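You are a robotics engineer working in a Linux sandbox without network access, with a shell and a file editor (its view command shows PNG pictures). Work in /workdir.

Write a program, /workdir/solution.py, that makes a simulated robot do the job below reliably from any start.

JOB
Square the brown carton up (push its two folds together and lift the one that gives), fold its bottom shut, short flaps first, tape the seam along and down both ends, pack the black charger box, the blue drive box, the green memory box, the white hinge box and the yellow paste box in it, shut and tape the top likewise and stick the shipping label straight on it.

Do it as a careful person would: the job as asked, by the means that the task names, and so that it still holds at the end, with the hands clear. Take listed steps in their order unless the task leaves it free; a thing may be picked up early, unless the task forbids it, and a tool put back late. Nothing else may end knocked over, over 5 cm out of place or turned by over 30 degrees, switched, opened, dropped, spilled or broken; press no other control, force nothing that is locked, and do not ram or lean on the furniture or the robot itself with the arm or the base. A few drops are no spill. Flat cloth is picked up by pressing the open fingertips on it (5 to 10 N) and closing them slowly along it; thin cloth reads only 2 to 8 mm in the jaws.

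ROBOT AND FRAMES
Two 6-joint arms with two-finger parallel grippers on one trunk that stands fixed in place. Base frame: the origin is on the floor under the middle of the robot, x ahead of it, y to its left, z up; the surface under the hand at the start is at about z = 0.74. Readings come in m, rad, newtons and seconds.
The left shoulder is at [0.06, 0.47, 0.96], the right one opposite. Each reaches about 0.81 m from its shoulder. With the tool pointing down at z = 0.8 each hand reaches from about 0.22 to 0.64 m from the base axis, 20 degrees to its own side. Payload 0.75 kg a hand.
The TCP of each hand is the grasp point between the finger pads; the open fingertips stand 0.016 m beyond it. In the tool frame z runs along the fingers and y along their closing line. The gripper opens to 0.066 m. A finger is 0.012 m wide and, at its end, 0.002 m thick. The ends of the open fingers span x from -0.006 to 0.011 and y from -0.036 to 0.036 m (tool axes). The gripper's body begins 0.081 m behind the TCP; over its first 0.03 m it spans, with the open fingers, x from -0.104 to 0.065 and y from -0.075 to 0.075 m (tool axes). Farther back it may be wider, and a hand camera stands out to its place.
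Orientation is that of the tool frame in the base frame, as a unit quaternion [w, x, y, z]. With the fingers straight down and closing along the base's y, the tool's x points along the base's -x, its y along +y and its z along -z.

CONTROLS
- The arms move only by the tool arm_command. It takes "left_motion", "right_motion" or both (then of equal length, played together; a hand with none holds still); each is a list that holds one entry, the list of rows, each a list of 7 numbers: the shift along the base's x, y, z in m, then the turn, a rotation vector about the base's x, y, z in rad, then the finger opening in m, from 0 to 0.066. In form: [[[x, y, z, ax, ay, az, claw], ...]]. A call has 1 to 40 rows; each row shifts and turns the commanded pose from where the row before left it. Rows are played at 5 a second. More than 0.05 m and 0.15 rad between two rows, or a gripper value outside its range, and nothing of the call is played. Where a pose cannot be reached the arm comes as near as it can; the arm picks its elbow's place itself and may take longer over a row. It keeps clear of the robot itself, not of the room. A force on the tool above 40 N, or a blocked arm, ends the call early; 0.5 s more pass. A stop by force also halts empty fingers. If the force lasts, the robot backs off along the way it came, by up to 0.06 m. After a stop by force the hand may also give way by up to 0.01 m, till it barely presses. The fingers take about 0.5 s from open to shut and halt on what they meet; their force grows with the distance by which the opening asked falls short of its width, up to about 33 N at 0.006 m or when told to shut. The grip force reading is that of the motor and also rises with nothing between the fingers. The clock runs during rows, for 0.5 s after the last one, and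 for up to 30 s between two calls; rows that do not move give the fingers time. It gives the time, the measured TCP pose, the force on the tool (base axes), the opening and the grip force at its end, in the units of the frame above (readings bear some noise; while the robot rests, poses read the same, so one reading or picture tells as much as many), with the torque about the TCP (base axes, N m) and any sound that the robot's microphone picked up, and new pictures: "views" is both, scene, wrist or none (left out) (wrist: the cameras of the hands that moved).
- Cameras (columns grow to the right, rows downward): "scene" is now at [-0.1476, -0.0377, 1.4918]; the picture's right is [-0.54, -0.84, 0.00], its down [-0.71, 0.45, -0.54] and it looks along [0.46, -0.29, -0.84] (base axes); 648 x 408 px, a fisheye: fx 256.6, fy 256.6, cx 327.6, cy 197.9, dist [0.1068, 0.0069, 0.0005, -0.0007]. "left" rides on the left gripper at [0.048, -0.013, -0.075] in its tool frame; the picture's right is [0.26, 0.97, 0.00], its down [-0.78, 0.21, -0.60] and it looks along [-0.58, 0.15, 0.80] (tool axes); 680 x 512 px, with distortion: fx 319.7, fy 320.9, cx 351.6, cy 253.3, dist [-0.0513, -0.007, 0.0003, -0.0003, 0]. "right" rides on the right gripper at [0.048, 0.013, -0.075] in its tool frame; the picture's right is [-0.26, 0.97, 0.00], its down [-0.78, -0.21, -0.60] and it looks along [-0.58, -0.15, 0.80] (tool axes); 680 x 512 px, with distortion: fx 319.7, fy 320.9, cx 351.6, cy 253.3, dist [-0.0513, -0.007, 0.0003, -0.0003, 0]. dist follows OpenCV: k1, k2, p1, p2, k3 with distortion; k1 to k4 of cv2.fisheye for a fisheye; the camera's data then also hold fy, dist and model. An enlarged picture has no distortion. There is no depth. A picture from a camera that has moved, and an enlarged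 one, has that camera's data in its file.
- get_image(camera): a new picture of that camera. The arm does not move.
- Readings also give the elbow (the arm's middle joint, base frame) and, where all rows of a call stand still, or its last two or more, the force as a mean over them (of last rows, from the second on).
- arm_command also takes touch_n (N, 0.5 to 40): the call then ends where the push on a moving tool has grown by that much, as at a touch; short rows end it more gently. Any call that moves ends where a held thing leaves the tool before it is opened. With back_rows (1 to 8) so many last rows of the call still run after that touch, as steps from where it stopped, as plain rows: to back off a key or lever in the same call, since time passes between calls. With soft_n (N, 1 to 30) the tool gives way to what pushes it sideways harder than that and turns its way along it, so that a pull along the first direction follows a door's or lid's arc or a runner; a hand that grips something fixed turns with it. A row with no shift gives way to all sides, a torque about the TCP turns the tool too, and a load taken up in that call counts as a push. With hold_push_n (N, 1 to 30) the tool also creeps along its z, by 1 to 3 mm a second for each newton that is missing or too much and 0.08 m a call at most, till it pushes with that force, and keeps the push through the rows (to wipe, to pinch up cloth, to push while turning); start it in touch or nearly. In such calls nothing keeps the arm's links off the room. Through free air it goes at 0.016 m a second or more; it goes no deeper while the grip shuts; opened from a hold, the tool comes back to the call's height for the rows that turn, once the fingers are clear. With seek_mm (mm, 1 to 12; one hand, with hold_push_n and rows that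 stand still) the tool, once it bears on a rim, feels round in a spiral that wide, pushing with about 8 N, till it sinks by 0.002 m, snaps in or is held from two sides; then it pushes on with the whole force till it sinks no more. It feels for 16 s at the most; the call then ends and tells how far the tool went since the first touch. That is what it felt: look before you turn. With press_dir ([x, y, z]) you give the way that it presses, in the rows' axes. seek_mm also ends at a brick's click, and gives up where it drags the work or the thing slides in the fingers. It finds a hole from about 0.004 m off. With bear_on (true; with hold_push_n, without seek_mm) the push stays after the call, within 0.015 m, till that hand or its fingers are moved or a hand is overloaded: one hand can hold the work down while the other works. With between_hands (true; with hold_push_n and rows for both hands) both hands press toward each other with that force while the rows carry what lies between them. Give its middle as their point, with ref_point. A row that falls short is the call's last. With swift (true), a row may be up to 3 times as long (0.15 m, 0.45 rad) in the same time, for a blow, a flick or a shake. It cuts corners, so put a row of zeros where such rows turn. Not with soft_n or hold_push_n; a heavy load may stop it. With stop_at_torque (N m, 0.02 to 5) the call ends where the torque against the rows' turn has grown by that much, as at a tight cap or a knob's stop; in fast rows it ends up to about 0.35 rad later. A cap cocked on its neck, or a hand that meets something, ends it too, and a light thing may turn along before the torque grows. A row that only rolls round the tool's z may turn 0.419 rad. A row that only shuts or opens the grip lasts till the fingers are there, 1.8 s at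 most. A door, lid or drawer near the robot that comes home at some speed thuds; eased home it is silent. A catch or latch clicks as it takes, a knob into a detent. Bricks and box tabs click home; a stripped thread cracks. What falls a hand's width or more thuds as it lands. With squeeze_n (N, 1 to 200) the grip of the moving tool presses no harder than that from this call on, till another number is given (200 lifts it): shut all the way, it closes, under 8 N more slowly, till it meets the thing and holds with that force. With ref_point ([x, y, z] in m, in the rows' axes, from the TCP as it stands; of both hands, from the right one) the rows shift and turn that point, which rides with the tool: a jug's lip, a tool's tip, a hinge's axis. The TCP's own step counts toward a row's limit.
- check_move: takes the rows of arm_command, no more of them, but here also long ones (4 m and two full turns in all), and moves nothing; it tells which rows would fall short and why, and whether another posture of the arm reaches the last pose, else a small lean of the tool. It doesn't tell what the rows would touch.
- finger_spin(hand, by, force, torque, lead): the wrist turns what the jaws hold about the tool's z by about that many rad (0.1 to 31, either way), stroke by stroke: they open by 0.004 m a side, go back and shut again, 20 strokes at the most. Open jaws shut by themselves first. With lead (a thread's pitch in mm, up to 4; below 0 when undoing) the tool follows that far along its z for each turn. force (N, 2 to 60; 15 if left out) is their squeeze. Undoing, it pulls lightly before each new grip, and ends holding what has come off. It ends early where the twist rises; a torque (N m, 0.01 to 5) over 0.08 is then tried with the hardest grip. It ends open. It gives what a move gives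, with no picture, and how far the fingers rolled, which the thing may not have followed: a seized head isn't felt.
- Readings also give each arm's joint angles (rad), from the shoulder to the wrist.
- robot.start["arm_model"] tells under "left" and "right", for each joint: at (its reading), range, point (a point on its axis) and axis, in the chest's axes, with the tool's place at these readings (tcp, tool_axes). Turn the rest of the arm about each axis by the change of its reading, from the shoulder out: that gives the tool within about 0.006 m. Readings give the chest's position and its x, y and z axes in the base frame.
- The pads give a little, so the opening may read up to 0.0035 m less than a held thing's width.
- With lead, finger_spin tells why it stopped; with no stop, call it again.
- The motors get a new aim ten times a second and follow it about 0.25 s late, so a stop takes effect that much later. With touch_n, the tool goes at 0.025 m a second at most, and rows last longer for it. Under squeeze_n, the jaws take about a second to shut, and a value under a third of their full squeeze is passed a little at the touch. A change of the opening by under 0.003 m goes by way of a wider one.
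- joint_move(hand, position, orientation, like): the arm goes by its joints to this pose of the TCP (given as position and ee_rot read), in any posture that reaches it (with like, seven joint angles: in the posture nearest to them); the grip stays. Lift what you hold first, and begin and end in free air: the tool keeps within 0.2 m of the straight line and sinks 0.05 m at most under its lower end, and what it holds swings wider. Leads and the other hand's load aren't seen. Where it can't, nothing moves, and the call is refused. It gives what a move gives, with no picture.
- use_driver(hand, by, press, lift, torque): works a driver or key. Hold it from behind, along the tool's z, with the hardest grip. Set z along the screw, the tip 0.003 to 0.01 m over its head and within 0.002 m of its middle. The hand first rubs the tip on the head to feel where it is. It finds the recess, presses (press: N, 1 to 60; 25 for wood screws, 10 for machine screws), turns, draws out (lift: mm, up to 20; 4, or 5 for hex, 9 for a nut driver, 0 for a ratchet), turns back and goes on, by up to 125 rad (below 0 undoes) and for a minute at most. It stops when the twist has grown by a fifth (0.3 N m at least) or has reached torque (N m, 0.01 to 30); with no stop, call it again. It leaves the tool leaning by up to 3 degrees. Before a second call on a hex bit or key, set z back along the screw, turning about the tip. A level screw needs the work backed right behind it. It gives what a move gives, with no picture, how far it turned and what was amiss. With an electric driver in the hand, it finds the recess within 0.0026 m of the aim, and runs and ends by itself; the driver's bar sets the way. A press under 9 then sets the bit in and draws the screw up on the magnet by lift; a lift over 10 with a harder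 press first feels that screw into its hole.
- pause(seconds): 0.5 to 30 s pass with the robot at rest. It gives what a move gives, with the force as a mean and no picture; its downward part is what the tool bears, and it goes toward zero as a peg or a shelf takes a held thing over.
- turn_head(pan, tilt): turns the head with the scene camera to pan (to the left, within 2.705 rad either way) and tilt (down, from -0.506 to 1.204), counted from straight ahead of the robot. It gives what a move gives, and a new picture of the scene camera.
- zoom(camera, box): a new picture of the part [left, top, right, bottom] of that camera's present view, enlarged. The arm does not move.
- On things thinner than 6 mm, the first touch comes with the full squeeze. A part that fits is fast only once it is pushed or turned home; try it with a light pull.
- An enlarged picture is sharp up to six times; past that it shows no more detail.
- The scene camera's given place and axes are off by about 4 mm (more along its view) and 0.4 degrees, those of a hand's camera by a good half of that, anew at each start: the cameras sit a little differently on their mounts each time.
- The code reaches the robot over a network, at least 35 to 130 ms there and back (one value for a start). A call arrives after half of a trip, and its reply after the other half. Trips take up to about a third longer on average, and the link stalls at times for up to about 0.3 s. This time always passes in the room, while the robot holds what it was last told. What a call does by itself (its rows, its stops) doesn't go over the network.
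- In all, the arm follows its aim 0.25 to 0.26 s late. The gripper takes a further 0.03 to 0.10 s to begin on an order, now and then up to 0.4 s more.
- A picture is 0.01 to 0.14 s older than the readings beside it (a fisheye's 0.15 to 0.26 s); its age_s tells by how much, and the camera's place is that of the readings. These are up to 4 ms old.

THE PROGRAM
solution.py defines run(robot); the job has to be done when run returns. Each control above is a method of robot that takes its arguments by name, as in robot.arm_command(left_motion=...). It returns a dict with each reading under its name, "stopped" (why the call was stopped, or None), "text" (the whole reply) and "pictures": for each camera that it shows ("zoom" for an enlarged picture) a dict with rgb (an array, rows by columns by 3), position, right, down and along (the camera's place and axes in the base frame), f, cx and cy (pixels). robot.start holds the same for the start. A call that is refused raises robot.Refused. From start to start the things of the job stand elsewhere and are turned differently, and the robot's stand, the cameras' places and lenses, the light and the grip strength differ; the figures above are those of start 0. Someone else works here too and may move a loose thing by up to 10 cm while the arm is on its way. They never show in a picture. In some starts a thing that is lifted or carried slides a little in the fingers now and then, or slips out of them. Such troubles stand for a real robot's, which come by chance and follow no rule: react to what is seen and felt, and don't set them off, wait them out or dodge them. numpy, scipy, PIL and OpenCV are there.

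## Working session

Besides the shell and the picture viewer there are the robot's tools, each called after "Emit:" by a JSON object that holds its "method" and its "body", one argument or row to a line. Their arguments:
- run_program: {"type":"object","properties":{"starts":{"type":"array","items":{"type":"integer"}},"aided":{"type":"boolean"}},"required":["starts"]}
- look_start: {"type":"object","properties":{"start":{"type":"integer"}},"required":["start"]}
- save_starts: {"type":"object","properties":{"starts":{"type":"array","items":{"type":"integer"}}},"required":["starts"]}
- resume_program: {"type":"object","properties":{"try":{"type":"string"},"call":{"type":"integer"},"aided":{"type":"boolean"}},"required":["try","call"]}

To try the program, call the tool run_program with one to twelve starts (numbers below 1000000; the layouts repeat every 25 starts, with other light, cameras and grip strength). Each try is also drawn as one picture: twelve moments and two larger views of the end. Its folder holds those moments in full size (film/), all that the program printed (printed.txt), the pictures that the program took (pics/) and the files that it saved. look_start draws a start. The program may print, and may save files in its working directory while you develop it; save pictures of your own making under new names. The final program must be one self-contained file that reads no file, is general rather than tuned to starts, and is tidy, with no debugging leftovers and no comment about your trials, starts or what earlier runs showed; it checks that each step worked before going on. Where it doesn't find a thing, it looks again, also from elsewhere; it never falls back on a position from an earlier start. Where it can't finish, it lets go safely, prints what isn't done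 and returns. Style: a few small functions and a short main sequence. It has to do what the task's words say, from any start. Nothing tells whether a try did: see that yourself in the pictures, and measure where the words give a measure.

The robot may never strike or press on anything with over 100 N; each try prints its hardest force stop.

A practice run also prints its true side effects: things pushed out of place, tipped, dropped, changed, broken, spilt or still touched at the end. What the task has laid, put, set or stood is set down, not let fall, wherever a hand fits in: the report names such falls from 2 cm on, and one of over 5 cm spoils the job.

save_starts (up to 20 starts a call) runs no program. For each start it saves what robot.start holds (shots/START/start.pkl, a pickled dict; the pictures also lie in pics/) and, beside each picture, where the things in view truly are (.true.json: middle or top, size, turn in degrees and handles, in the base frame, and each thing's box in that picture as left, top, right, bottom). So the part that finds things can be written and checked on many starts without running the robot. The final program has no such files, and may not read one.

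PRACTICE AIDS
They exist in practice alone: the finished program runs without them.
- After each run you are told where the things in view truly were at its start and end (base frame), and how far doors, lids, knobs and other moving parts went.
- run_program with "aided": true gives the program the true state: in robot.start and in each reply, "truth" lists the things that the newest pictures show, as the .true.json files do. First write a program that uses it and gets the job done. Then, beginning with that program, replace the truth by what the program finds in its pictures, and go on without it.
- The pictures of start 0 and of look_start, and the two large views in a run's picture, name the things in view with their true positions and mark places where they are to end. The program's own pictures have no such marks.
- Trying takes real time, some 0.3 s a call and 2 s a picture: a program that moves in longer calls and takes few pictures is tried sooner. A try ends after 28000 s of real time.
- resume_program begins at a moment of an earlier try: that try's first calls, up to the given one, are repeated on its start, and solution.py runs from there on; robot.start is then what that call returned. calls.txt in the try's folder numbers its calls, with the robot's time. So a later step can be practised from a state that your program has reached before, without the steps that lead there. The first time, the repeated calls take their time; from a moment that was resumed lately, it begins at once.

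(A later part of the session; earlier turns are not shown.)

Emit:
{"method": "run_program", "body": {
  "starts": [0],
  "aided": true
}}

```text
start 0: the program ran to its end; ended at 4 s after 6 calls; force stops 0; side effects: none; picture: runs/003_start0/film.png
truly, at the start (base frame, m): brown carton middle [0.421, -0.201, 0.742], turned -77.0 degrees; black charger box middle [0.345, 0.061, 0.758], turned -62.0 degrees; brown carton inside top [0.377, -0.211, 0.833], turned -77.0 degrees; blue drive box middle [0.441, 0.104, 0.751], turned -88.0 degrees; green memory box middle [0.604, -0.156, 0.749], turned -75.0 degrees; white hinge box middle [0.648, -0.276, 0.754], turned -93.0 degrees; yellow paste box middle [0.691, -0.394, 0.751], turned 58.0 degrees; shipping label middle [0.535, 0.064, 0.815], turned -105.0 degrees; brown carton back bottom flap middle [0.366, -0.398, 0.752], turned to 0.0 degrees (shut 90.0, open 0.0); brown carton back wall middle [0.46, -0.377, 0.752], turned to 178.0 degrees (shut 90.0, open 0.0); label feeder middle [0.557, 0.058, 0.777], turned -105.0 degrees; brown carton left wall middle [0.414, -0.172, 0.749], turned to 2.0 degrees (shut 90.0, open 0.0); brown carton left bottom flap middle [0.324, -0.192, 0.749], turned to 0.0 degrees (shut 90.0, open 0.0); brown carton front bottom flap middle [0.327, -0.222, 0.742], turned to 0.0 degrees (shut 90.0, open 0.0); brown carton left top flap middle [0.504, -0.152, 0.749], turned to 0.0 degrees (shut 90.0, open 0.0); lithium cell middle [0.396, 0.243, 0.755], turned 90.0 degrees
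truly, at the end (base frame, m): brown carton middle [0.421, -0.201, 0.742], turned -77.0 degrees; black charger box middle [0.345, 0.061, 0.758], turned -62.0 degrees; brown carton inside top [0.377, -0.211, 0.833], turned -77.0 degrees; blue drive box middle [0.441, 0.104, 0.751], turned -88.0 degrees; green memory box middle [0.604, -0.156, 0.749], turned -75.0 degrees; white hinge box middle [0.648, -0.276, 0.754], turned -93.0 degrees; yellow paste box middle [0.691, -0.394, 0.751], turned 58.0 degrees; shipping label middle [0.535, 0.064, 0.815], turned -105.0 degrees; lithium cell middle [0.396, 0.327, 0.755], turned -90.0 degrees; lithium cell middle [0.396, 0.243, 0.755], turned 90.0 degrees; lithium cell middle [0.434, 0.327, 0.755], turned -90.0 degrees; lithium cell middle [0.434, 0.243, 0.755], turned -90.0 degrees; lithium cell middle [0.472, 0.327, 0.755], turned 90.0 degrees; lithium cell middle [0.472, 0.243, 0.755], turned -90.0 degrees; cell cradle middle [0.47, 0.285, 0.744], turned -90.0 degrees; lithium cell middle [0.51, 0.327, 0.755], turned 90.0 degrees
truly, parts that move: brown carton back bottom flap turns from 90 (shut) to 0 (open) degrees: 0 at the start, 0 to 0 on the way, 0 at the end; brown carton back wall turns from 90 (shut) to 0 (open) degrees: 178 at the start, 178 to 178 on the way, 178 at the end; brown carton left wall turns from 90 (shut) to 0 (open) degrees: 2 at the start, 2 to 2 on the way, 2 at the end; brown carton left bottom flap turns from 90 (shut) to 0 (open) degrees: 0 at the start, 0 to 0 on the way, 0 at the end; brown carton front bottom flap turns from 90 (shut) to 0 (open) degrees: 0 at the start, 0 to 0 on the way, 0 at the end; brown carton left top flap turns from 90 (shut) to 0 (open) degrees: 0 at the start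, 0 to 0 on the way, 0 at the end
0.    ]), 'down': array([-0.6841,  0.2109, -0.6983]), 'along': array([ 0.6673, -0.2058, -0.7158]), 'f': 924.4, 'cx': 222.5, 'cy': 235.5, 'age_s': 0.163, 'rgb': (648, 648, 3)}
3.60 times; it has an f, cx and cy of its own
[{'name': 'brown carton', 'centre': [0.421, -0.201, 0.742], 'size': [0.24, 0.101, 0.004], 'yaw': -77.0, 'tilt': 0, 'foot_top_z': [0.74, 0.743]}, {'name': 'black charger box', 'centre': [0.345, 0.061, 0.758], 'size': [0.1, 0.055, 0.036], 'yaw': -62.0, 'tilt': 0, 'foot_top_z': [0.74, 0.776]}, {'name': 'brown carton inside', 'top': [0.377, -0.211, 0.833], 'size': [0.228, 0.168], 'yaw': -77.0}, {'name': 'blue drive box', 'centre': [0.441, 0.104, 0.751], 'size': [0.105, 0.052, 0.022], 'yaw': -88.0, 'tilt': 0, 'foot_top_z': [0.74, 0.762]}, {'name': 'green memory box', 'centre': [0.604, -0.156, 0.749], 'size': [0.095, 0.042, 0.019], 'yaw': -75.0, 'tilt': 0, 'foot_top_z': [0.74, 0.759]}, {'name': 'white hinge box', 'centre': [0.648, -0.276, 0.754], 'size': [0.085, 0.05, 0.028], 'yaw': -93.0, 'tilt': 0, 'foot_top_z': [0.74, 0.768]}, {'name': 'yellow paste box', 'centre': [0.691, -0.394, 0.751], 'size': [0.11, 0.032, 0.022], 'yaw': 58.0, 'tilt': 0, 'foot_top_z': [0.74, 0.762]}, {'name': 'shipping label', 'centre': [0.535, 0.064, 0.815], 'size': [0.091, 0.12, 0.0], 'yaw': -105.0, 'tilt': 0, 'foot_top_z': [0.815, 0.816]}, {'name': 'lithium cell', 'centre': [0.396, 0.327, 0.755], 'size': [0.065, 0.018, 0.018], 'yaw': -90.0, 'tilt': 9, 'foot_top_z': [0.745, 0.766]}, {'name': 'lithium cell', 'centre': [0.396, 0.243, 0.755], 'size': [0.065, 0.018, 0.018], 'yaw': 90.0, 'tilt': 9, 'foot_top_z': [0.745, 0.766]}, {'name': 'lithium cell', 'centre': [0.434, 0.327, 0.755], 'size': [0.065, 0.018, 0.018], 'yaw': -90.0, 'tilt': 9, 'foot_top_z': [0.745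, 0.766]}, {'name': 'lithium cell', 'centre': [0.434, 0.243, 0.755], 'size': [0.065, 0.018, 0.018], 'yaw': -90.0, 'tilt': 9, 'foot_top_z': [0.745, 0.766]}, {'name': 'lithium cell', 'centre': [0.472, 0.327, 0.755], 'size': [0.065, 0.018, 0.018], 'yaw': 90.0, 'tilt': 9, 'foot_top_z': [0.745, 0.766]}, {'name': 'lithium cell', 'centre': [0.472, 0.243, 0.755], 'size': [0.065, 0.018, 0.018], 'yaw': -90.0, 'tilt': 9, 'foot_top_z': [0.745, 0.766]}, {'name': 'cell cradle', 'centre': [0.47, 0.285, 0.744], 'size': [0.17, 0.19, 0.009], 'yaw': -90.0, 'tilt': 0, 'foot_top_z': [0.74, 0.749]}, {'name': 'lithium cell', 'centre': [0.51, 0.327, 0.755], 'size': [0.065, 0.018, 0.018], 'yaw': 90.0, 'tilt': 9, 'foot_top_z': [0.745, 0.766]}]
```

```bash
cd /workdir; ls -R runs/003_start0; cat runs/003_start0/calls.txt; cut -c1-400 runs/003_start0/printed.txt | head -70; python3 -c "
import cv2,glob,numpy as np
f=sorted(glob.glob('runs/003_start0/pics/*zoom*.png'));print(f)
ims=[cv2.imread(x) for x in f]
cv2.imwrite('tmp/a.png',np.vstack([np.hstack(ims[:2]),np.hstack(ims[2:4])]))"
```

```text
runs/003_start0:
calls.txt
film
film.png
pics
printed.txt
solution.py

runs/003_start0/film:
00_0s.png
01_0s.png
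02_0s.png
03_4s.png
04_4s.png
05_4s.png
06_4s.png
07_4s.png
08_4s.png
09_4s.png
10_4s.png
11_4s.png

runs/003_start0/pics:
000_left.json
000_left.png
000_right.json
000_right.png
000_scene.json
000_scene.png
002_scene.json
002_scene.png
003_zoom.json
003_zoom.png
004_zoom.json
004_zoom.png
005_zoom.json
005_zoom.png
006_zoom.json
006_zoom.png
1 2.3 s arm_command
2 3.6 s turn_head
3 3.7 s zoom
4 3.9 s zoom
5 4.0 s zoom
6 4.2 s zoom
[{'name': 'brown carton', 'centre': [0.421, -0.201, 0.742], 'size': [0.24, 0.101, 0.004], 'yaw': -77.0, 'tilt': 0, 'foot_top_z': [0.74, 0.743]}, {'name': 'black charger box', 'centre': [0.345, 0.061, 0.758], 'size': [0.1, 0.055, 0.036], 'yaw': -62.0, 'tilt': 0, 'foot_top_z': [0.74, 0.776]}, {'name': 'brown carton inside', 'top': [0.377, -0.211, 0.833], 'size': [0.228, 0.168], 'yaw': -77.0}, {'name
t: 2.3
left_position: [0.2737, 0.3314, 1.0802]
left_ee_rot: [-0.003, 0.002, 1.0, 0.004]
left_force: [1.8, -1.6, 1.4]
left_wrist_torque: [-0.04, -0.03, 0.09]
left_width: 0.0659
left_finger_force: 0.0
left_joint angles: [0.576, -0.337, 0.0, 1.85, 0.0, 1.639, 0.572]
left_elbow: [0.0235, 0.4945, 1.262]
right_position: [0.3003, -0.5819, 1.1305]
right_ee_rot: [-0.01, 0.0, 1.0, 0.007]
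right_force: [-3.5, 1.0, -2.7]
right_wrist_torque: [0.04, -0.02, -0.05]
right_width: 0.0661
right_finger_force: 0.1
right_joint angles: [-0.438, -0.272, 0.0, 1.623, 0.003, 1.813, -0.438]
right_elbow: [0.0402, -0.4597, 1.264]
left joints allow a turn about the tool's z of: [3.491, -2.443]
right joints allow a turn about the tool's z of: [3.491, -2.618]
chest position: [0.0001, 0.0, 0.9598]
chest axes: [[1.0, 0.0, 0.0], [0.0, 1.0, 0.0], [0.0, 0.0, 1.0]]
head pan, tilt: [-0.565, 0.998]
t: 3.6
left_position: [0.2731, 0.332, 1.0801]
left_ee_rot: [-0.004, 0.003, 1.0, 0.004]
left_force: [1.8, -1.8, 1.2]
left_wrist_torque: [-0.03, -0.06, 0.06]
left_width: 0.0659
left_finger_force: 0.0
left_joint angles: [0.576, -0.339, 0.0, 1.852, 0.0, 1.639, 0.569]
left_elbow: [0.0238, 0.4953, 1.2654]
right_position: [0.3004, -0.582, 1.1309]
right_ee_rot: [-0.01, -0.001, 1.0, 0.006]
right_force: [-2.1, 1.8, -3.4]
right_wrist_torque: [-0.01, -0.08, -0.04]
right_width: 0.0661
right_finger_force: 0.0
right_joint angles: [-0.438, -0.272, 0.0, 1.621, 0.003, 1.813, -0.442]
right_elbow: [0.0402, -0.4597, 1.264]
chest position: [0.0001, 0.0, 0.9598]
chest axes: [[1.0, 0.0, 0.0], [0.0, 1.0, 0.0], [0.0, 0.0, 1.0]]
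head pan, tilt: [-0.298, 0.798]
board {'position': array([-0.129 , -0.024 ,  1.5071]), 'right': array([-0.2947, -0.9556,  0.    ]), 'down': array([-0.6841,  0.211 , -0.6982]), 'along': array([ 0.6672, -0.2058, -0.7159]), 'f': 1450.4, 'cx': 333.6, 'cy': 648.5, 'age_s': 0.177, 'rgb': (648, 648, 3)}
5.65 times; it has an f, cx and cy of its own
[{'name': 'brown carton', 'centre': [0.421, -0.201, 0.742], 'size': [0.24, 0.101, 0.004], 'yaw': -77.0, 'tilt': 0, 'foot_top_z': [0.74, 0.743]}, {'name': 'black charger box', 'centre': [0.345, 0.061, 0.758], 'size': [0.1, 0.055, 0.036], 'yaw': -62.0, 'tilt': 0, 'foot_top_z': [0.74, 0.776]}, {'name': 'brown carton inside', 'top': [0.377, -0.211, 0.833], 'size': [0.228, 0.168], 'yaw': -77.0}, {'name
gun {'position': array([-0.129 , -0.024 ,  1.5071]), 'right': array([-0.2947, -0.9556,  0.    ]), 'down': array([-0.6841,  0.2109, -0.6983]), 'along': array([ 0.6673, -0.2058, -0.7158]), 'f': 1918.6, 'cx': -303.6, 'cy': 378.7, 'age_s': 0.19, 'rgb': (648, 648, 3)}
7.48 times; it has an f, cx and cy of its own
[{'name': 'brown carton', 'centre': [0.421, -0.201, 0.742], 'size': [0.24, 0.101, 0.004], 'yaw': -77.0, 'tilt': 0, 'foot_top_z': [0.74, 0.743]}, {'name': 'black charger box', 'centre': [0.345, 0.061, 0.758], 'size': [0.1, 0.055, 0.036], 'yaw': -62.0, 'tilt': 0, 'foot_top_z': [0.74, 0.776]}, {'name': 'brown carton inside', 'top': [0.377, -0.211, 0.833], 'size': [0.228, 0.168], 'yaw': -77.0}, {'name
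label {'position': array([-0.129 , -0.024 ,  1.5071]), 'right': array([-0.2947, -0.9556,  0.    ]), 'down': array([-0.6841,  0.2109, -0.6983]), 'along': array([ 0.6673, -0.2058, -0.7158]), 'f': 2417.3, 'cx': 1059.9, 'cy': 185.1, 'age_s': 0.193, 'rgb': (648, 648, 3)}
9.42 times; it has an f, cx and cy of its own
[{'name': 'brown carton', 'centre': [0.421, -0.201, 0.742], 'size': [0.24, 0.101, 0.004], 'yaw': -77.0, 'tilt': 0, 'foot_top_z': [0.74, 0.743]}, {'name': 'black charger box', 'centre': [0.345, 0.061, 0.758], 'size': [0.1, 0.055, 0.036], 'yaw': -62.0, 'tilt': 0, 'foot_top_z': [0.74, 0.776]}, {'name': 'brown carton inside', 'top': [0.377, -0.211, 0.833], 'size': [0.228, 0.168], 'yaw': -77.0}, {'name
carton {'position': array([-0.129 , -0.024 ,  1.5071]), 'right': array([-0.2947, -0.9556,  0.    ]), 'down': array([-0.6841,  0.2109, -0.6983]), 'along': array([ 0.6673, -0.2058, -0.7158]), 'f': 924.4, 'cx': 222.5, 'cy': 235.5, 'age_s': 0.163, 'rgb': (648, 648, 3)}
3.60 times; it has an f, cx and cy of its own
[{'name': 'brown carton', 'centre': [0.421, -0.201, 0.742], 'size': [0.24, 0.101, 0.004], 'yaw': -77.0, 'tilt': 0, 'foot_top_z': [0.74, 0.743]}, {'name': 'black charger box', 'centre': [0.345, 0.061, 0.758], 'size': [0.1, 0.055, 0.036], 'yaw': -62.0, 'tilt': 0, 'foot_top_z': [0.74, 0.776]}, {'name': 'brown carton inside', 'top': [0.377, -0.211, 0.833], 'size': [0.228, 0.168], 'yaw': -77.0}, {'name
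['runs/003_start0/pics/003_zoom.png', 'runs/003_start0/pics/004_zoom.png', 'runs/003_start0/pics/005_zoom.png', 'runs/003_start0/pics/006_zoom.png']
```

View /workdir/tmp/a.png

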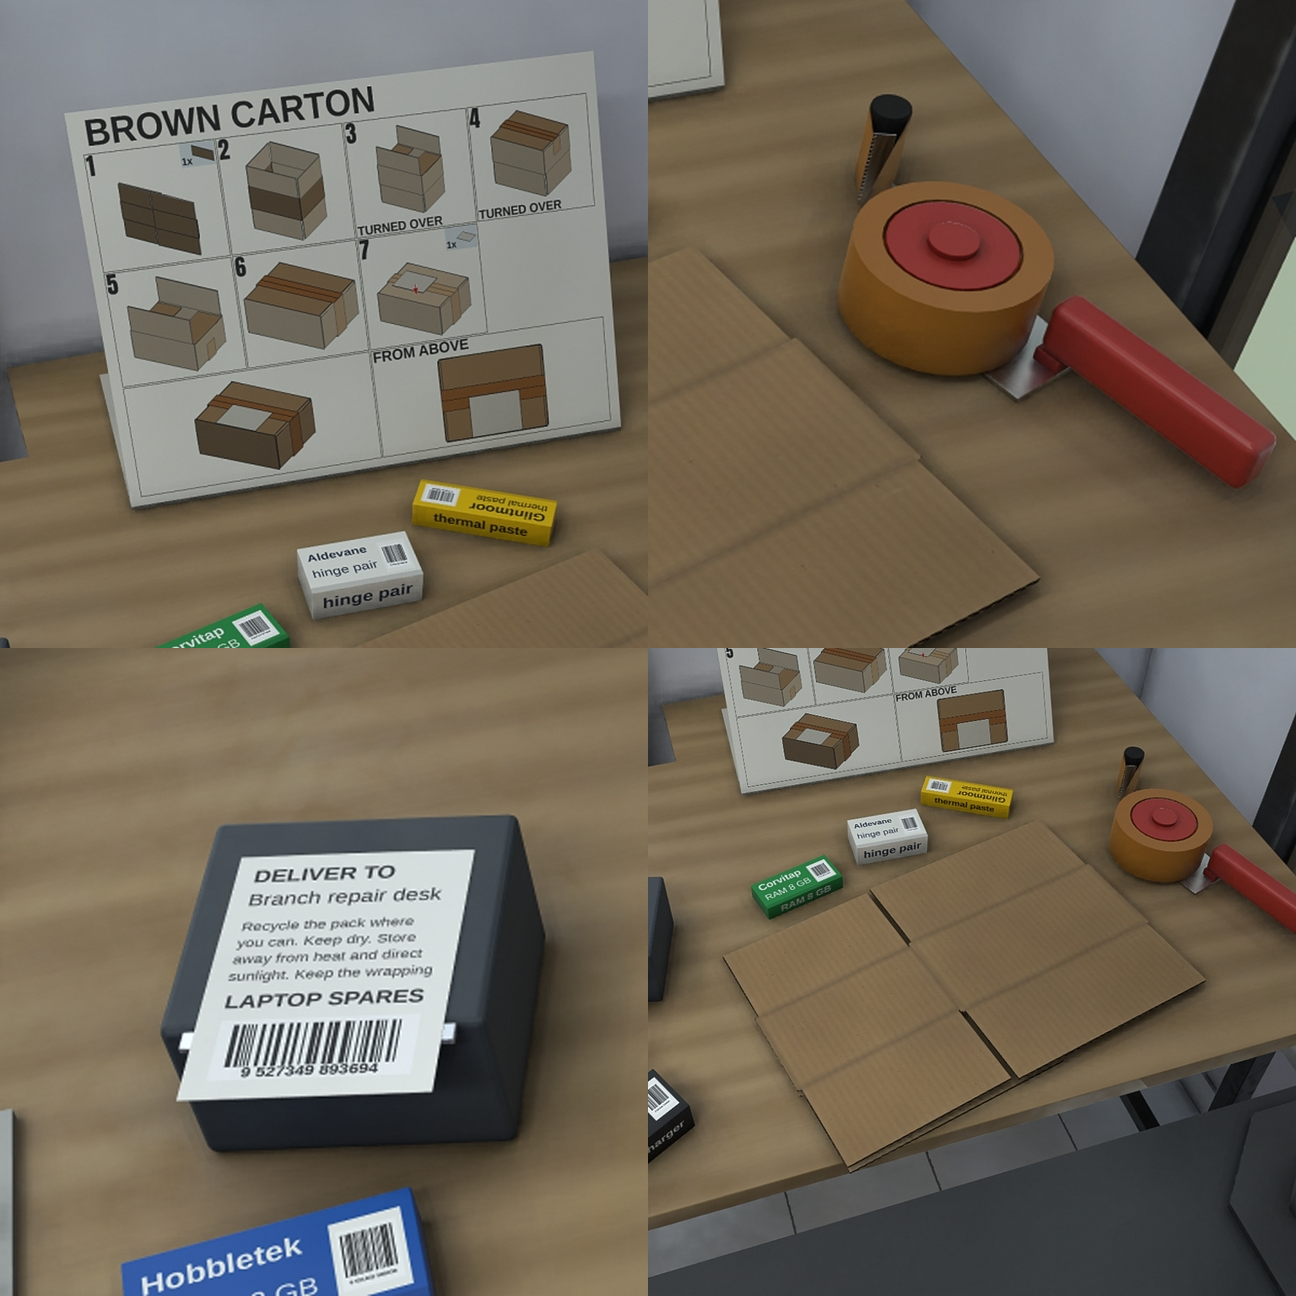

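View /workdir/runs/003_start0/film.png

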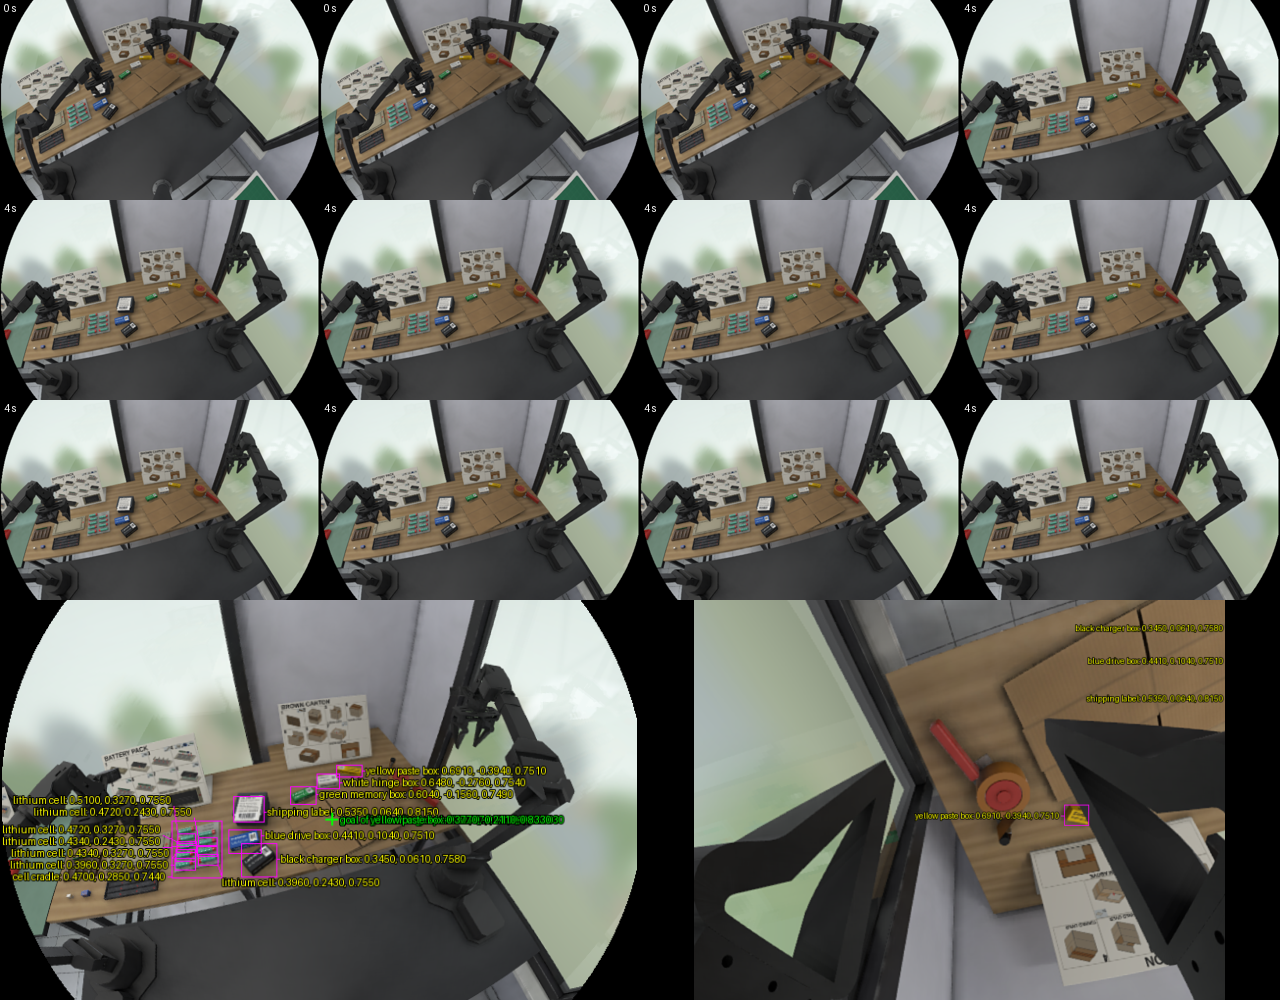

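```bash
cd /workdir; mkdir -p dev; cat > dev/lib0.py <<'EOF'
import numpy as np, cv2, pickle, os, time
from scipy.spatial.transform import Rotation as Rot
np.set_printoptions(precision=4, suppress=True, linewidth=160)
def q2R(q): return Rot.from_quat([q[1],q[2],q[3],q[0]]).as_matrix()
def R2q(R):
    q=Rot.from_matrix(R).as_quat(); return [q[3],q[0],q[1],q[2]]
def rv(v): return Rot.from_rotvec(v).as_matrix()
def lg(R): return Rot.from_matrix(R).as_rotvec()
def Rz(a): return rv([0,0,a])
def Ry(a): return rv([0,a,0])
def Rx(a): return rv([a,0,0])
DOWN=np.diag([-1.,1,-1])
D=np.pi/180
def proj(p, X):
    d=np.asarray(X,float)-p['position']
    c=np.stack([d@p['right'],d@p['down'],d@p['along']],-1)
    m=p.get('model')
    if m=='fisheye':
        r=np.hypot(c[...,0],c[...,1])+1e-12; th=np.arctan2(r,c[...,2]); k=p['dist']
        td=th*(1+k[0]*th**2+k[1]*th**4+k[2]*th**6+k[3]*th**8)
        x,y=td*c[...,0]/r,td*c[...,1]/r
    else:
        x,y=c[...,0]/c[...,2],c[...,1]/c[...,2]
        if m=='radial':
            k=p['dist']; r2=x*x+y*y; s=1+k[0]*r2+k[1]*r2**2+k[4]*r2**3
            x,y=x*s+2*k[2]*x*y+k[3]*(r2+2*x*x), y*s+k[2]*(r2+2*y*y)+2*k[3]*x*y
    return np.stack([p['cx']+p['f']*x,p['cy']+p.get('fy',p['f'])*y],-1)
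def ray(p,u):
    u=np.asarray(u,float); sh=u.shape[:-1]; u=u.reshape(-1,1,2)
    K=np.array([[p['f'],0,p['cx']],[0,p.get('fy',p['f']),p['cy']],[0,0,1.]])
    m=p.get('model')
    if m=='fisheye': n=cv2.fisheye.undistortPoints(u,K,np.array(p['dist'],float))
    elif m=='radial': n=cv2.undistortPoints(u,K,np.array(p['dist'],float))
    else: n=cv2.undistortPoints(u,K,None)
    n=n.reshape(-1,2)
    d=n[:,:1]*np.array(p['right'])+n[:,1:]*np.array(p['down'])+np.array(p['along'])
    d/=np.linalg.norm(d,axis=1,keepdims=True)
    return d.reshape(sh+(3,))
def onz(p,u,z):
    d=ray(p,u); return p['position']+d*((z-p['position'][2])/d[...,2])[...,None]
def loadpic(path):
    import json
    p=json.load(open(path.replace('.png','.json')))
    for k in ('position','right','down','along'): p[k]=np.array(p[k])
    p['rgb']=cv2.imread(path)[:,:,::-1].copy()
    return p
EOF
cat > solution.py <<'EOF'
import sys,os
print(os.getcwd(), os.listdir('.'))
try:
    print(os.listdir('/workdir'))
except Exception as e: print(e)
EOF
cat dev/lib0.py >> solution.py
cat >> solution.py <<'EOF'
def run(robot):
    r=robot.start
    def go(h,p,R,w=0.066,views='none'):
        nonlocal r
        p0=np.array(r[h+'_position']); R0=q2R(r[h+'_ee_rot'])
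        d=np.array(p)-p0; a=lg(R@R0.T)
        n=int(max(np.linalg.norm(d)/0.03,np.linalg.norm(a)/0.1))+1
        t=time.time()
        r=robot.arm_command(**{h+'_motion':[[[*(d/n),*(a/n),w]]*n+[[0]*6+[w]]*2]},views=views)
        print(h,np.array(p),np.array(r[h+'_position'])-p,lg(q2R(r[h+'_ee_rot'])@R.T)/D,r[h+'_force'],r['stopped'],r['t'],round(time.time()-t,2))
    go('left',[0.28,0.33,1.08],DOWN)
    go('right',[0.48,-0.58,0.92],Ry(0.5)@DOWN,views='wrist')
    go('right',[0.55,-0.58,0.88],Ry(0.5)@DOWN,views='wrist')
    go('right',[0.55,-0.50,0.85],Rz(-1.3)@DOWN,views='wrist')
    go('right',[0.50,-0.58,0.87],DOWN,views='wrist')
    go('right',[0.3,-0.58,1.13],DOWN)
    r=robot.turn_head(pan=-0.6,tilt=0.7)
    p=r['pictures']['scene']
    for name,X,h in [('board',[0.78,-0.26,0.82],25),('board',[0.78,-0.38,0.82],25),('gun',[0.6,-0.58,0.77],20),('gun',[0.5,-0.6,0.76],45)]:
        u=proj(p,X)
        z=robot.zoom(camera='scene',box=[int(u[0]-h),int(u[1]-h),int(u[0]+h),int(u[1]+h)])
EOF
```

```text
(no output)
```

Emit:
{"method": "run_program", "body": {
  "starts": [0]
}}

```text
start 0: the program ran to its end; ended at 21 s after 11 calls; force stops 0; side effects: none; picture: runs/004_start0/film.png
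truly, at the start (base frame, m): brown carton middle [0.421, -0.201, 0.742], turned -77.0 degrees; black charger box middle [0.345, 0.061, 0.758], turned -62.0 degrees; brown carton inside top [0.377, -0.211, 0.833], turned -77.0 degrees; blue drive box middle [0.441, 0.104, 0.751], turned -88.0 degrees; green memory box middle [0.604, -0.156, 0.749], turned -75.0 degrees; white hinge box middle [0.648, -0.276, 0.754], turned -93.0 degrees; yellow paste box middle [0.691, -0.394, 0.751], turned 58.0 degrees; shipping label middle [0.535, 0.064, 0.815], turned -105.0 degrees; brown carton back bottom flap middle [0.366, -0.398, 0.752], turned to 0.0 degrees (shut 90.0, open 0.0); brown carton back wall middle [0.46, -0.377, 0.752], turned to 178.0 degrees (shut 90.0, open 0.0); label feeder middle [0.557, 0.058, 0.777], turned -105.0 degrees; brown carton left wall middle [0.414, -0.172, 0.749], turned to 2.0 degrees (shut 90.0, open 0.0); brown carton left bottom flap middle [0.324, -0.192, 0.749], turned to 0.0 degrees (shut 90.0, open 0.0); brown carton front bottom flap middle [0.327, -0.222, 0.742], turned to 0.0 degrees (shut 90.0, open 0.0); brown carton left top flap middle [0.504, -0.152, 0.749], turned to 0.0 degrees (shut 90.0, open 0.0); lithium cell middle [0.396, 0.243, 0.755], turned 90.0 degrees
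truly, at the end (base frame, m): brown carton middle [0.421, -0.201, 0.742], turned -77.0 degrees; black charger box middle [0.345, 0.061, 0.758], turned -62.0 degrees; brown carton inside top [0.377, -0.211, 0.833], turned -77.0 degrees; blue drive box middle [0.441, 0.104, 0.751], turned -88.0 degrees; green memory box middle [0.604, -0.156, 0.749], turned -75.0 degrees; white hinge box middle [0.648, -0.276, 0.754], turned -93.0 degrees; yellow paste box middle [0.691, -0.394, 0.751], turned 58.0 degrees; shipping label middle [0.535, 0.064, 0.815], turned -105.0 degrees; lithium cell middle [0.396, 0.327, 0.755], turned -90.0 degrees; lithium cell middle [0.396, 0.243, 0.755], turned 90.0 degrees; lithium cell middle [0.434, 0.327, 0.755], turned -90.0 degrees; lithium cell middle [0.434, 0.243, 0.755], turned -90.0 degrees; lithium cell middle [0.472, 0.327, 0.755], turned 90.0 degrees; lithium cell middle [0.472, 0.243, 0.755], turned -90.0 degrees; cell cradle middle [0.47, 0.285, 0.744], turned -90.0 degrees; lithium cell middle [0.51, 0.327, 0.755], turned 90.0 degrees
truly, parts that move: brown carton back bottom flap turns from 90 (shut) to 0 (open) degrees: 0 at the start, 0 to 0 on the way, 0 at the end; brown carton back wall turns from 90 (shut) to 0 (open) degrees: 178 at the start, 178 to 178 on the way, 178 at the end; brown carton left wall turns from 90 (shut) to 0 (open) degrees: 2 at the start, 2 to 2 on the way, 2 at the end; brown carton left bottom flap turns from 90 (shut) to 0 (open) degrees: 0 at the start, 0 to 0 on the way, 0 at the end; brown carton front bottom flap turns from 90 (shut) to 0 (open) degrees: 0 at the start, 0 to 0 on the way, 0 at the end; brown carton left top flap turns from 90 (shut) to 0 (open) degrees: 0 at the start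, 0 to 0 on the way, 0 at the end; brown carton back top flap turns from 90 (shut) to 0 (open) degrees: 0 at the start, 0 to 0 on the way, 0 at the end; brown carton front top flap turns from 90 (shut) to 0 (open) degrees: 0 at the start, 0 to 0 on the way, 0 at the end
/workdir/runs/004_start0 ['.link', 'solution.py', 'printed.txt']
['shots', 'solution.py', 'dev', 'tmp', 'pics', 'start0', 'runs']
left [0.28 0.33 1.08] [ 0.0024 -0.0035  0.0076] [-0.9167 -0.1146  0.3438] [2.1, -2.1, 1.3] None 3.4 3.42
right [ 0.48 -0.58  0.92] [-0.0022  0.0034 -0.0015] [ 0.4982  0.1746 -0.3636] [-6.9, 1.5, -0.7] None 6.5 4.43
right [ 0.55 -0.58  0.88] [ 0.0149 -0.0076  0.0048] [-1.0851 -5.3309 -0.078 ] [-15.6, 2.3, -2.4] None 8.2 2.97
right [ 0.55 -0.5   0.85] [-0.0158  0.0043 -0.0134] [4.3475 2.3099 0.6755] [6.4, -0.8, -2.3] None 12.3 4.32
right [ 0.5  -0.58  0.87] [0.0023 0.0033 0.0016] [ 2.1769  0.9166 -0.1146] [5.4, -1.2, -1.2] None 15.9 4.33
right [ 0.3  -0.58  1.13] [ 0.0035 -0.0019  0.0057] [0.3438 0.2292 0.2292] [-1.0, 0.3, -2.9] None 19.2 2.48
```

```bash
cd /workdir; cat > dev/mont.py <<'EOF'
#!/usr/bin/env python3
"""mont.py out cols scale files..."""
import sys,cv2,numpy as np,os
out,cols,sc=sys.argv[1],int(sys.argv[2]),float(sys.argv[3])
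ims=[]
for f in sys.argv[4:]:
    im=cv2.imread(f); im=cv2.resize(im,None,fx=sc,fy=sc,interpolation=cv2.INTER_AREA if sc<1 else cv2.INTER_CUBIC)
    cv2.putText(im,os.path.basename(f)[:-4],(3,14),0,0.5,(0,255,255),1); ims.append(im)
H=max(i.shape[0] for i in ims); W=max(i.shape[1] for i in ims)
rows=(len(ims)+cols-1)//cols
M=np.zeros((rows*H,cols*W,3),np.uint8)
for k,i in enumerate(ims): M[k//cols*H:k//cols*H+i.shape[0],k%cols*W:k%cols*W+i.shape[1]]=i
cv2.imwrite(out,M)
EOF
chmod +x dev/mont.py; dev/mont.py tmp/a.png 2 1 runs/004_start0/pics/00[2-5]_right.png; dev/mont.py tmp/b.png 2 1 runs/004_start0/pics/*zoom.png
```

```text
(no output)
```

View /workdir/tmp/a.png

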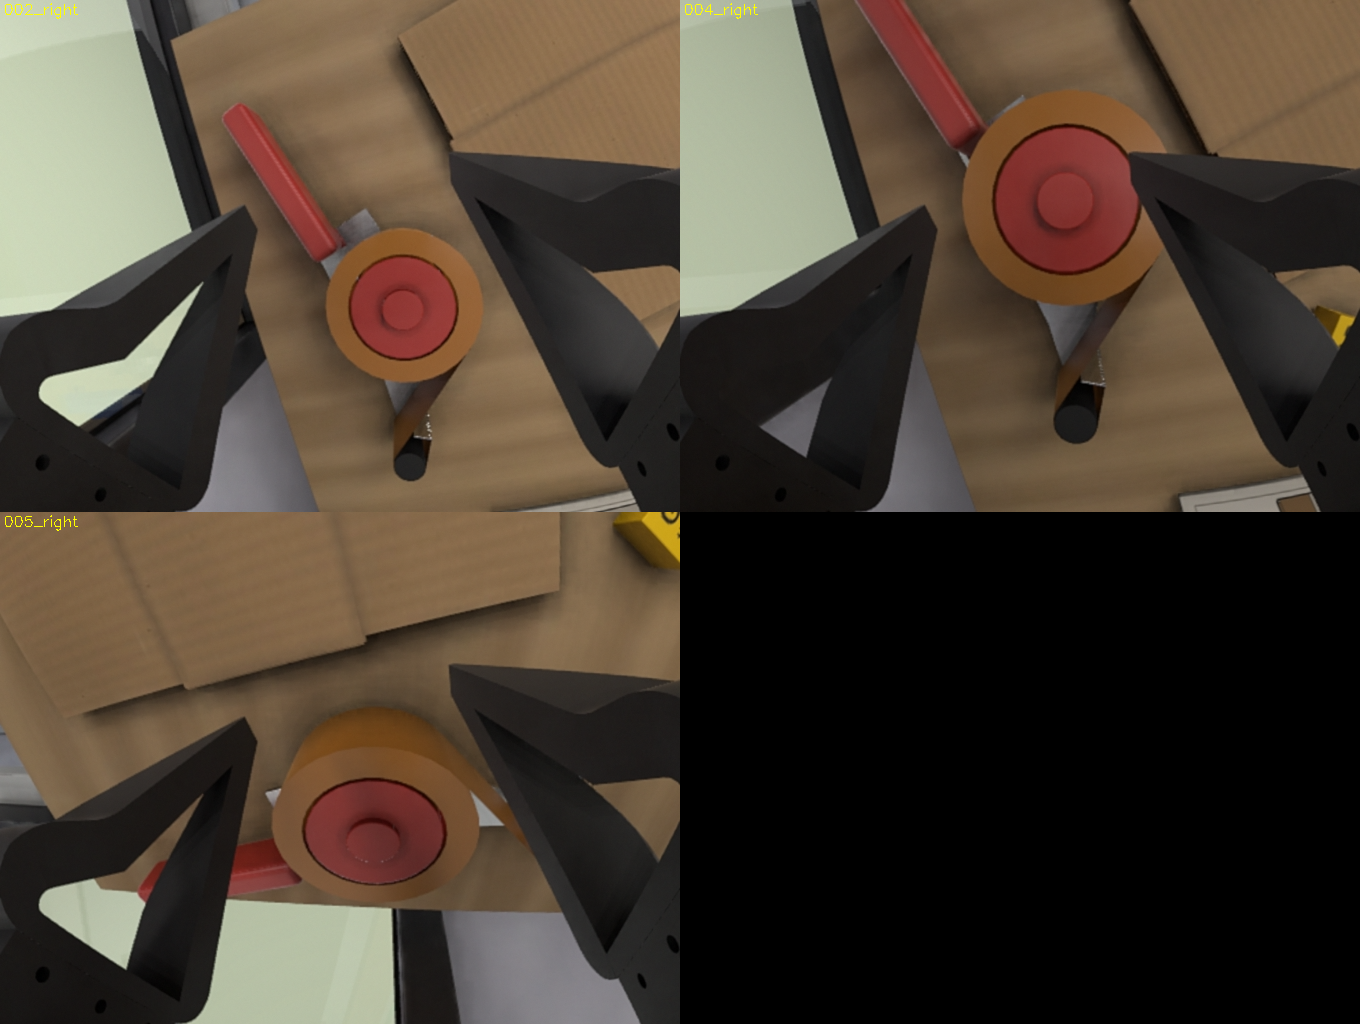

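View /workdir/tmp/b.png

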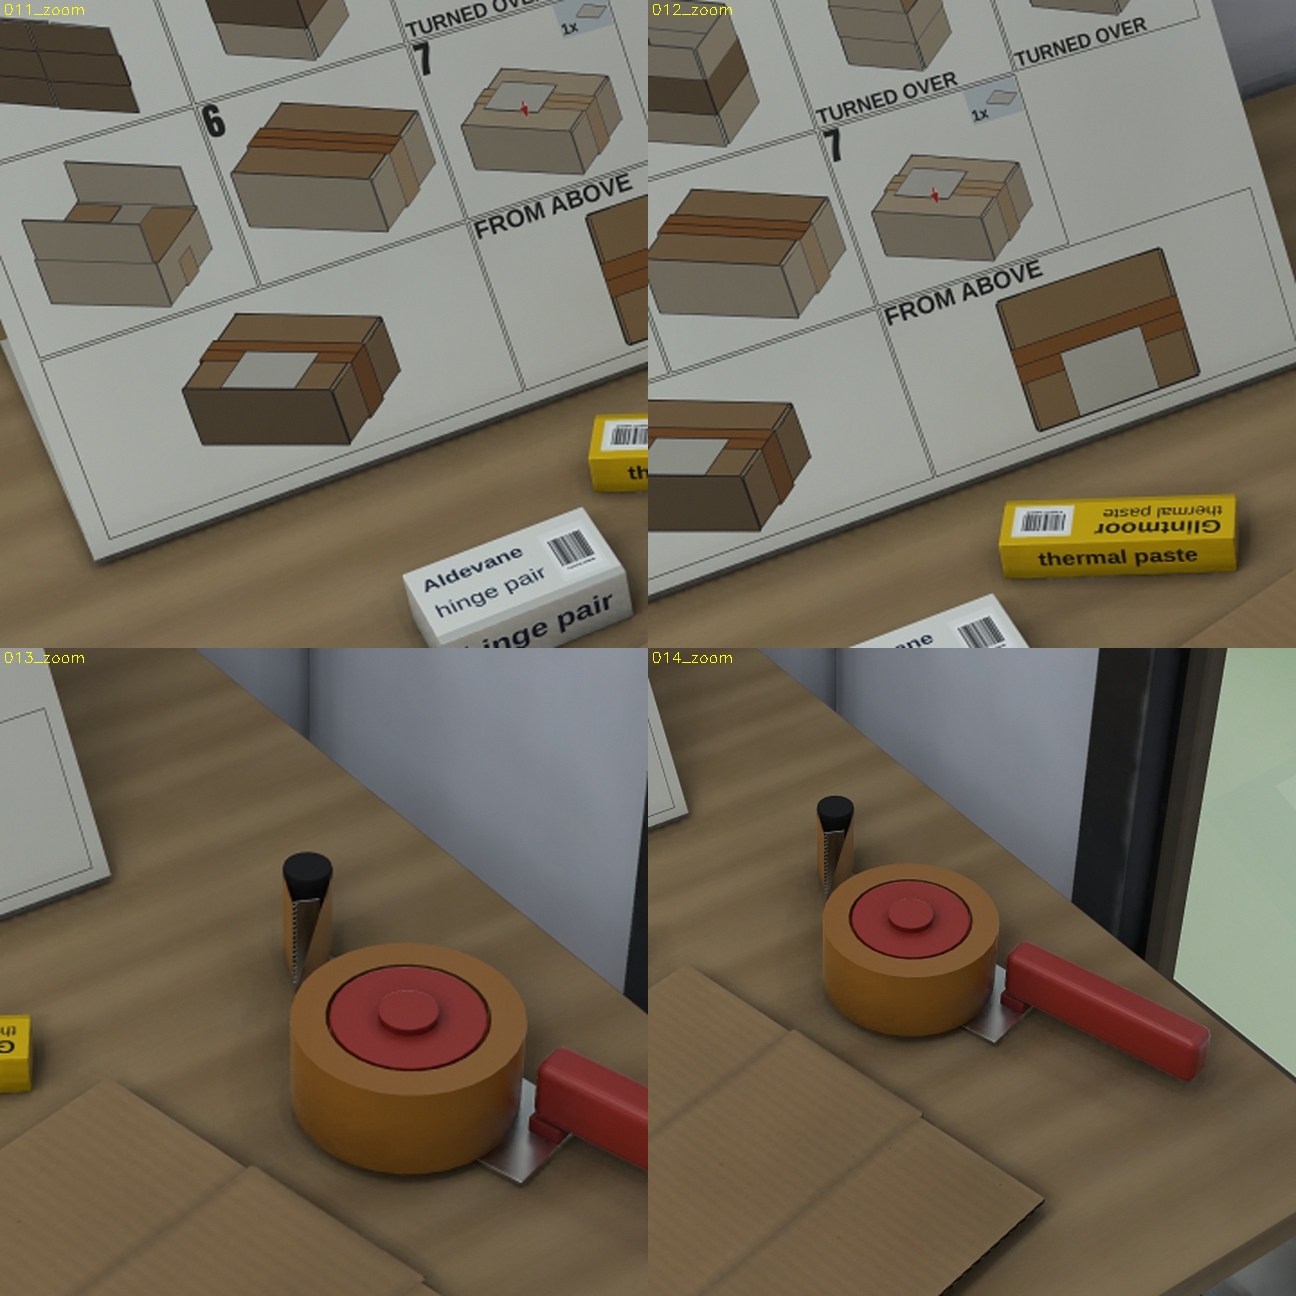

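```bash
cd /workdir; cat > dev/calib_start.py <<'EOF'
from lib0 import *
import json,itertools
from scipy.optimize import least_squares
def corners(t):
    s=np.array(t['size'])/2
    c=np.array(list(itertools.product([-1,1],repeat=3)))*s
    return c@Rz(t['yaw']*D).T+t['centre']
for cam in ['scene','left','right']:
  for i in range(25):
    s=pickle.load(open(f'../shots/{i}/start.pkl','rb')); p=s['pictures'][cam]
    T=[t for t in json.load(open(f'../shots/{i}/pics/000_{cam}.true.json'))['things'] if 'box' in t and 'size' in t and ('box' in t['name'] or t['name'] in('label feeder','shipping label','brown carton'))]
    T=[t for t in T if t['box'][0]>-40 and t['box'][1]>-40 and t['box'][2]<720 and t['box'][3]<550]
    if len(T)<4: continue
    piv=np.array(s[cam+'_position']) if cam!='scene' else p['position']
    def res(x):
        R=rv(x[3:]); q=dict(p); q['position']=piv+x[:3]+R@(p['position']-piv)
        for k in('right','down','along'): q[k]=R@p[k]
        o=[]
        for t in T:
            u=proj(q,corners(t)); o+=list(np.r_[u.min(0),u.max(0)]-t['box'])
        return np.array(o)
    r=least_squares(res,np.zeros(6),loss='soft_l1')
    print(cam,i,len(T),np.round(r.x[:3]*1000,1),np.round(r.x[3:]/D,2),round(r.fun.std(),2), s.get(cam+'_joint angles'))
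EOF
cd dev; python3 calib_start.py
```

```text
scene 0 7 [ 30.1 -24.7  22.9] [0.86 1.85 1.1 ] 1.26 None
scene 1 7 [ -6.1 -24.8  17. ] [1.92 0.26 0.76] 3.42 None
scene 2 7 [7.9 3.7 0.3] [-0.04  0.42  0.12] 0.69 None
scene 3 7 [  9.2 -14.   10.3] [0.48 0.7  0.46] 0.77 None
scene 4 6 [ 6.  10.8 14.2] [-1.16  1.33  0.45] 0.54 None
scene 5 6 [21.1  2.7 19.6] [-0.26  1.08 -0.46] 1.61 None
scene 6 7 [-1.9 14.8  4.7] [-0.9   0.51 -0.71] 2.95 None
scene 7 6 [7.9 2.  4.2] [-0.59  0.39  0.59] 1.55 None
scene 8 7 [-15.4 -13.7  -8.3] [ 1.04 -0.5  -0.11] 1.87 None
scene 9 7 [ -7.  -15.9  -1.4] [ 1.02 -0.34  0.15] 1.89 None
scene 10 7 [  4.2 -22.6  24.3] [1.06 1.43 0.71] 1.0 None
scene 11 6 [10.3  6.8  8.1] [-0.29  0.48  0.33] 0.73 None
scene 12 5 [-23.3  27.4 -47.2] [-0.9  -2.61 -0.94] 1.21 None
scene 13 6 [ 2.4 -1.1  5.8] [-0.46  0.23  0.04] 1.33 None
scene 14 7 [ 2.3 -6.1  4.9] [-0.15  0.21  0.9 ] 1.49 None
scene 15 6 [ -5.7   2.2 -16.9] [-0.13 -0.76 -0.21] 0.43 None
scene 16 6 [10.6 23.4  0.8] [-0.59  0.48 -0.56] 0.41 None
scene 17 7 [20.  -0.7 15.2] [-0.37  1.13  0.7 ] 1.18 None
scene 18 7 [-16.1  54.6 -44.7] [-2.34 -1.97 -2.27] 0.95 None
scene 19 7 [ 8.7 25.   2.5] [-1.09 -0.33 -0.06] 0.78 None
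scene 20 6 [  3.5 -16.9  21.4] [0.95 1.17 0.89] 0.62 None
scene 21 6 [ -6.9 -10.4 -10.4] [ 0.7  -0.11 -0.05] 1.64 None
scene 22 6 [ 4.6 22.8  1.2] [-0.98 -0.15 -0.86] 1.68 None
scene 23 7 [11.1  4.  20.4] [-0.29  1.3   0.02] 1.59 None
scene 24 7 [  4.6 -19.3  17.7] [0.85 1.11 0.83] 1.72 None
left 0 8 [-0.6 -0.6 -1. ] [-1.72  0.51 -0.84] 15.6 [1.0, 0.733, 0.0, 0.812, 0.002, 1.621, 0.993]
left 1 8 [2.3 1.1 2.7] [-2.75  2.74  3.1 ] 19.69 [1.14, 0.745, 0.0, 0.791, 0.002, 1.632, 1.131]
left 2 6 [-1.3 -4.3 -2.5] [-0.32 -2.53 -2.59] 9.47 [1.052, 0.272, 0.0, 1.183, 0.0, 1.709, 1.049]
left 3 6 [-6.3 20.9 -2.7] [-5.46 -0.36 -0.54] 7.53 [0.986, 0.67, 0.0, 0.848, 0.002, 1.648, 0.979]
left 6 5 [-4.7  2.1 -0.1] [ 1.89 -0.88 -1.  ] 3.46 [0.904, 0.291, 0.0, 1.234, 0.0, 1.637, 0.901]
left 7 4 [-1.6  0.3  9.5] [-2.49  3.87  0.43] 0.49 [0.888, 0.201, 0.0, 1.335, 0.0, 1.628, 0.883]
left 8 4 [1.2 7.6 3.1] [-3.22  1.72 -0.31] 9.73 [1.012, 0.808, 0.0, 0.675, 0.002, 1.684, 1.005]
left 9 7 [7.8 8.1 5.5] [1.63 1.21 3.78] 14.19 [0.944, 0.471, 0.0, 1.107, 0.002, 1.587, 0.937]
left 10 8 [-4.9 -2.9  4. ] [-3.65  1.65  0.89] 44.26 [0.998, 0.726, 0.0, 0.822, 0.002, 1.616, 0.991]
left 11 4 [4.9 8.2 4.2] [2.98 0.34 1.72] 0.64 [1.049, 0.241, 0.0, 1.225, 0.002, 1.698, 1.044]
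left 12 6 [20.9 14.6  6.8] [-3.85  1.   -5.54] 9.91 [0.881, 0.171, 0.0, 1.323, 0.0, 1.67, 0.878]
left 13 5 [15.   8.5 10.1] [-1.33  1.26  1.47] 7.52 [1.073, 0.405, 0.0, 1.079, 0.0, 1.684, 1.068]
left 15 5 [13.3 24.   4.8] [-3.26  4.35  3.27] 7.76 [1.091, 0.571, 0.0, 0.691, 0.002, 1.904, 1.087]
left 17 5 [ 5.2 10.8  5.6] [-0.81  3.06  3.76] 52.12 [0.92, 0.361, 0.0, 1.325, 0.0, 1.477, 0.915]
left 18 7 [ 8.3 18.3  8.2] [-0.13  0.65 -1.98] 12.66 [0.908, 0.297, 0.0, 1.269, 0.002, 1.599, 0.901]
left 19 6 [24.2  6.8 13.2] [ 1.1   2.28 -2.66] 13.89 [0.728, 0.22, 0.0, 1.484, 0.002, 1.457, 0.726]
left 20 5 [ 3.9 36.4  7. ] [-8.27  0.24 -0.6 ] 4.14 [0.913, 0.325, 0.0, 1.264, 0.0, 1.578, 0.908]
left 21 5 [ 7.6 13.5 16.4] [-1.11  1.05 -2.87] 7.86 [0.937, 0.445, 0.0, 1.164, 0.0, 1.553, 0.932]
left 22 5 [ 2.9 17.2  8.2] [-4.39 -2.02  5.35] 9.24 [0.745, 0.283, 0.0, 1.417, 0.0, 1.464, 0.742]
left 23 4 [4.7 6.2 3.6] [0.06 1.32 0.59] 3.02 [0.944, 0.485, 0.0, 1.0, 0.0, 1.681, 0.939]
left 24 5 [-8.2 -0.9  3.4] [-3.52 -0.16  2.59] 16.89 [0.97, 0.627, 0.0, 0.749, 0.0, 1.791, 0.963]
right 5 4 [ -5.8 -68.8  -6.3] [ 6.98 -1.88  5.74] 21.07 [0.883, 0.169, 0.0, 1.403, 0.002, 1.588, 0.878]
right 15 4 [ 3.5 53.5 16. ] [-8.68  3.49 -5.2 ] 12.07 [0.665, -0.051, 0.0, 1.546, 0.0, 1.663, 0.661]
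right 22 5 [132.3 -56.2 137.9] [ 4.57 26.02  3.88] 26.35 [0.89, 0.209, 0.0, 1.375, 0.0, 1.576, 0.885]
```

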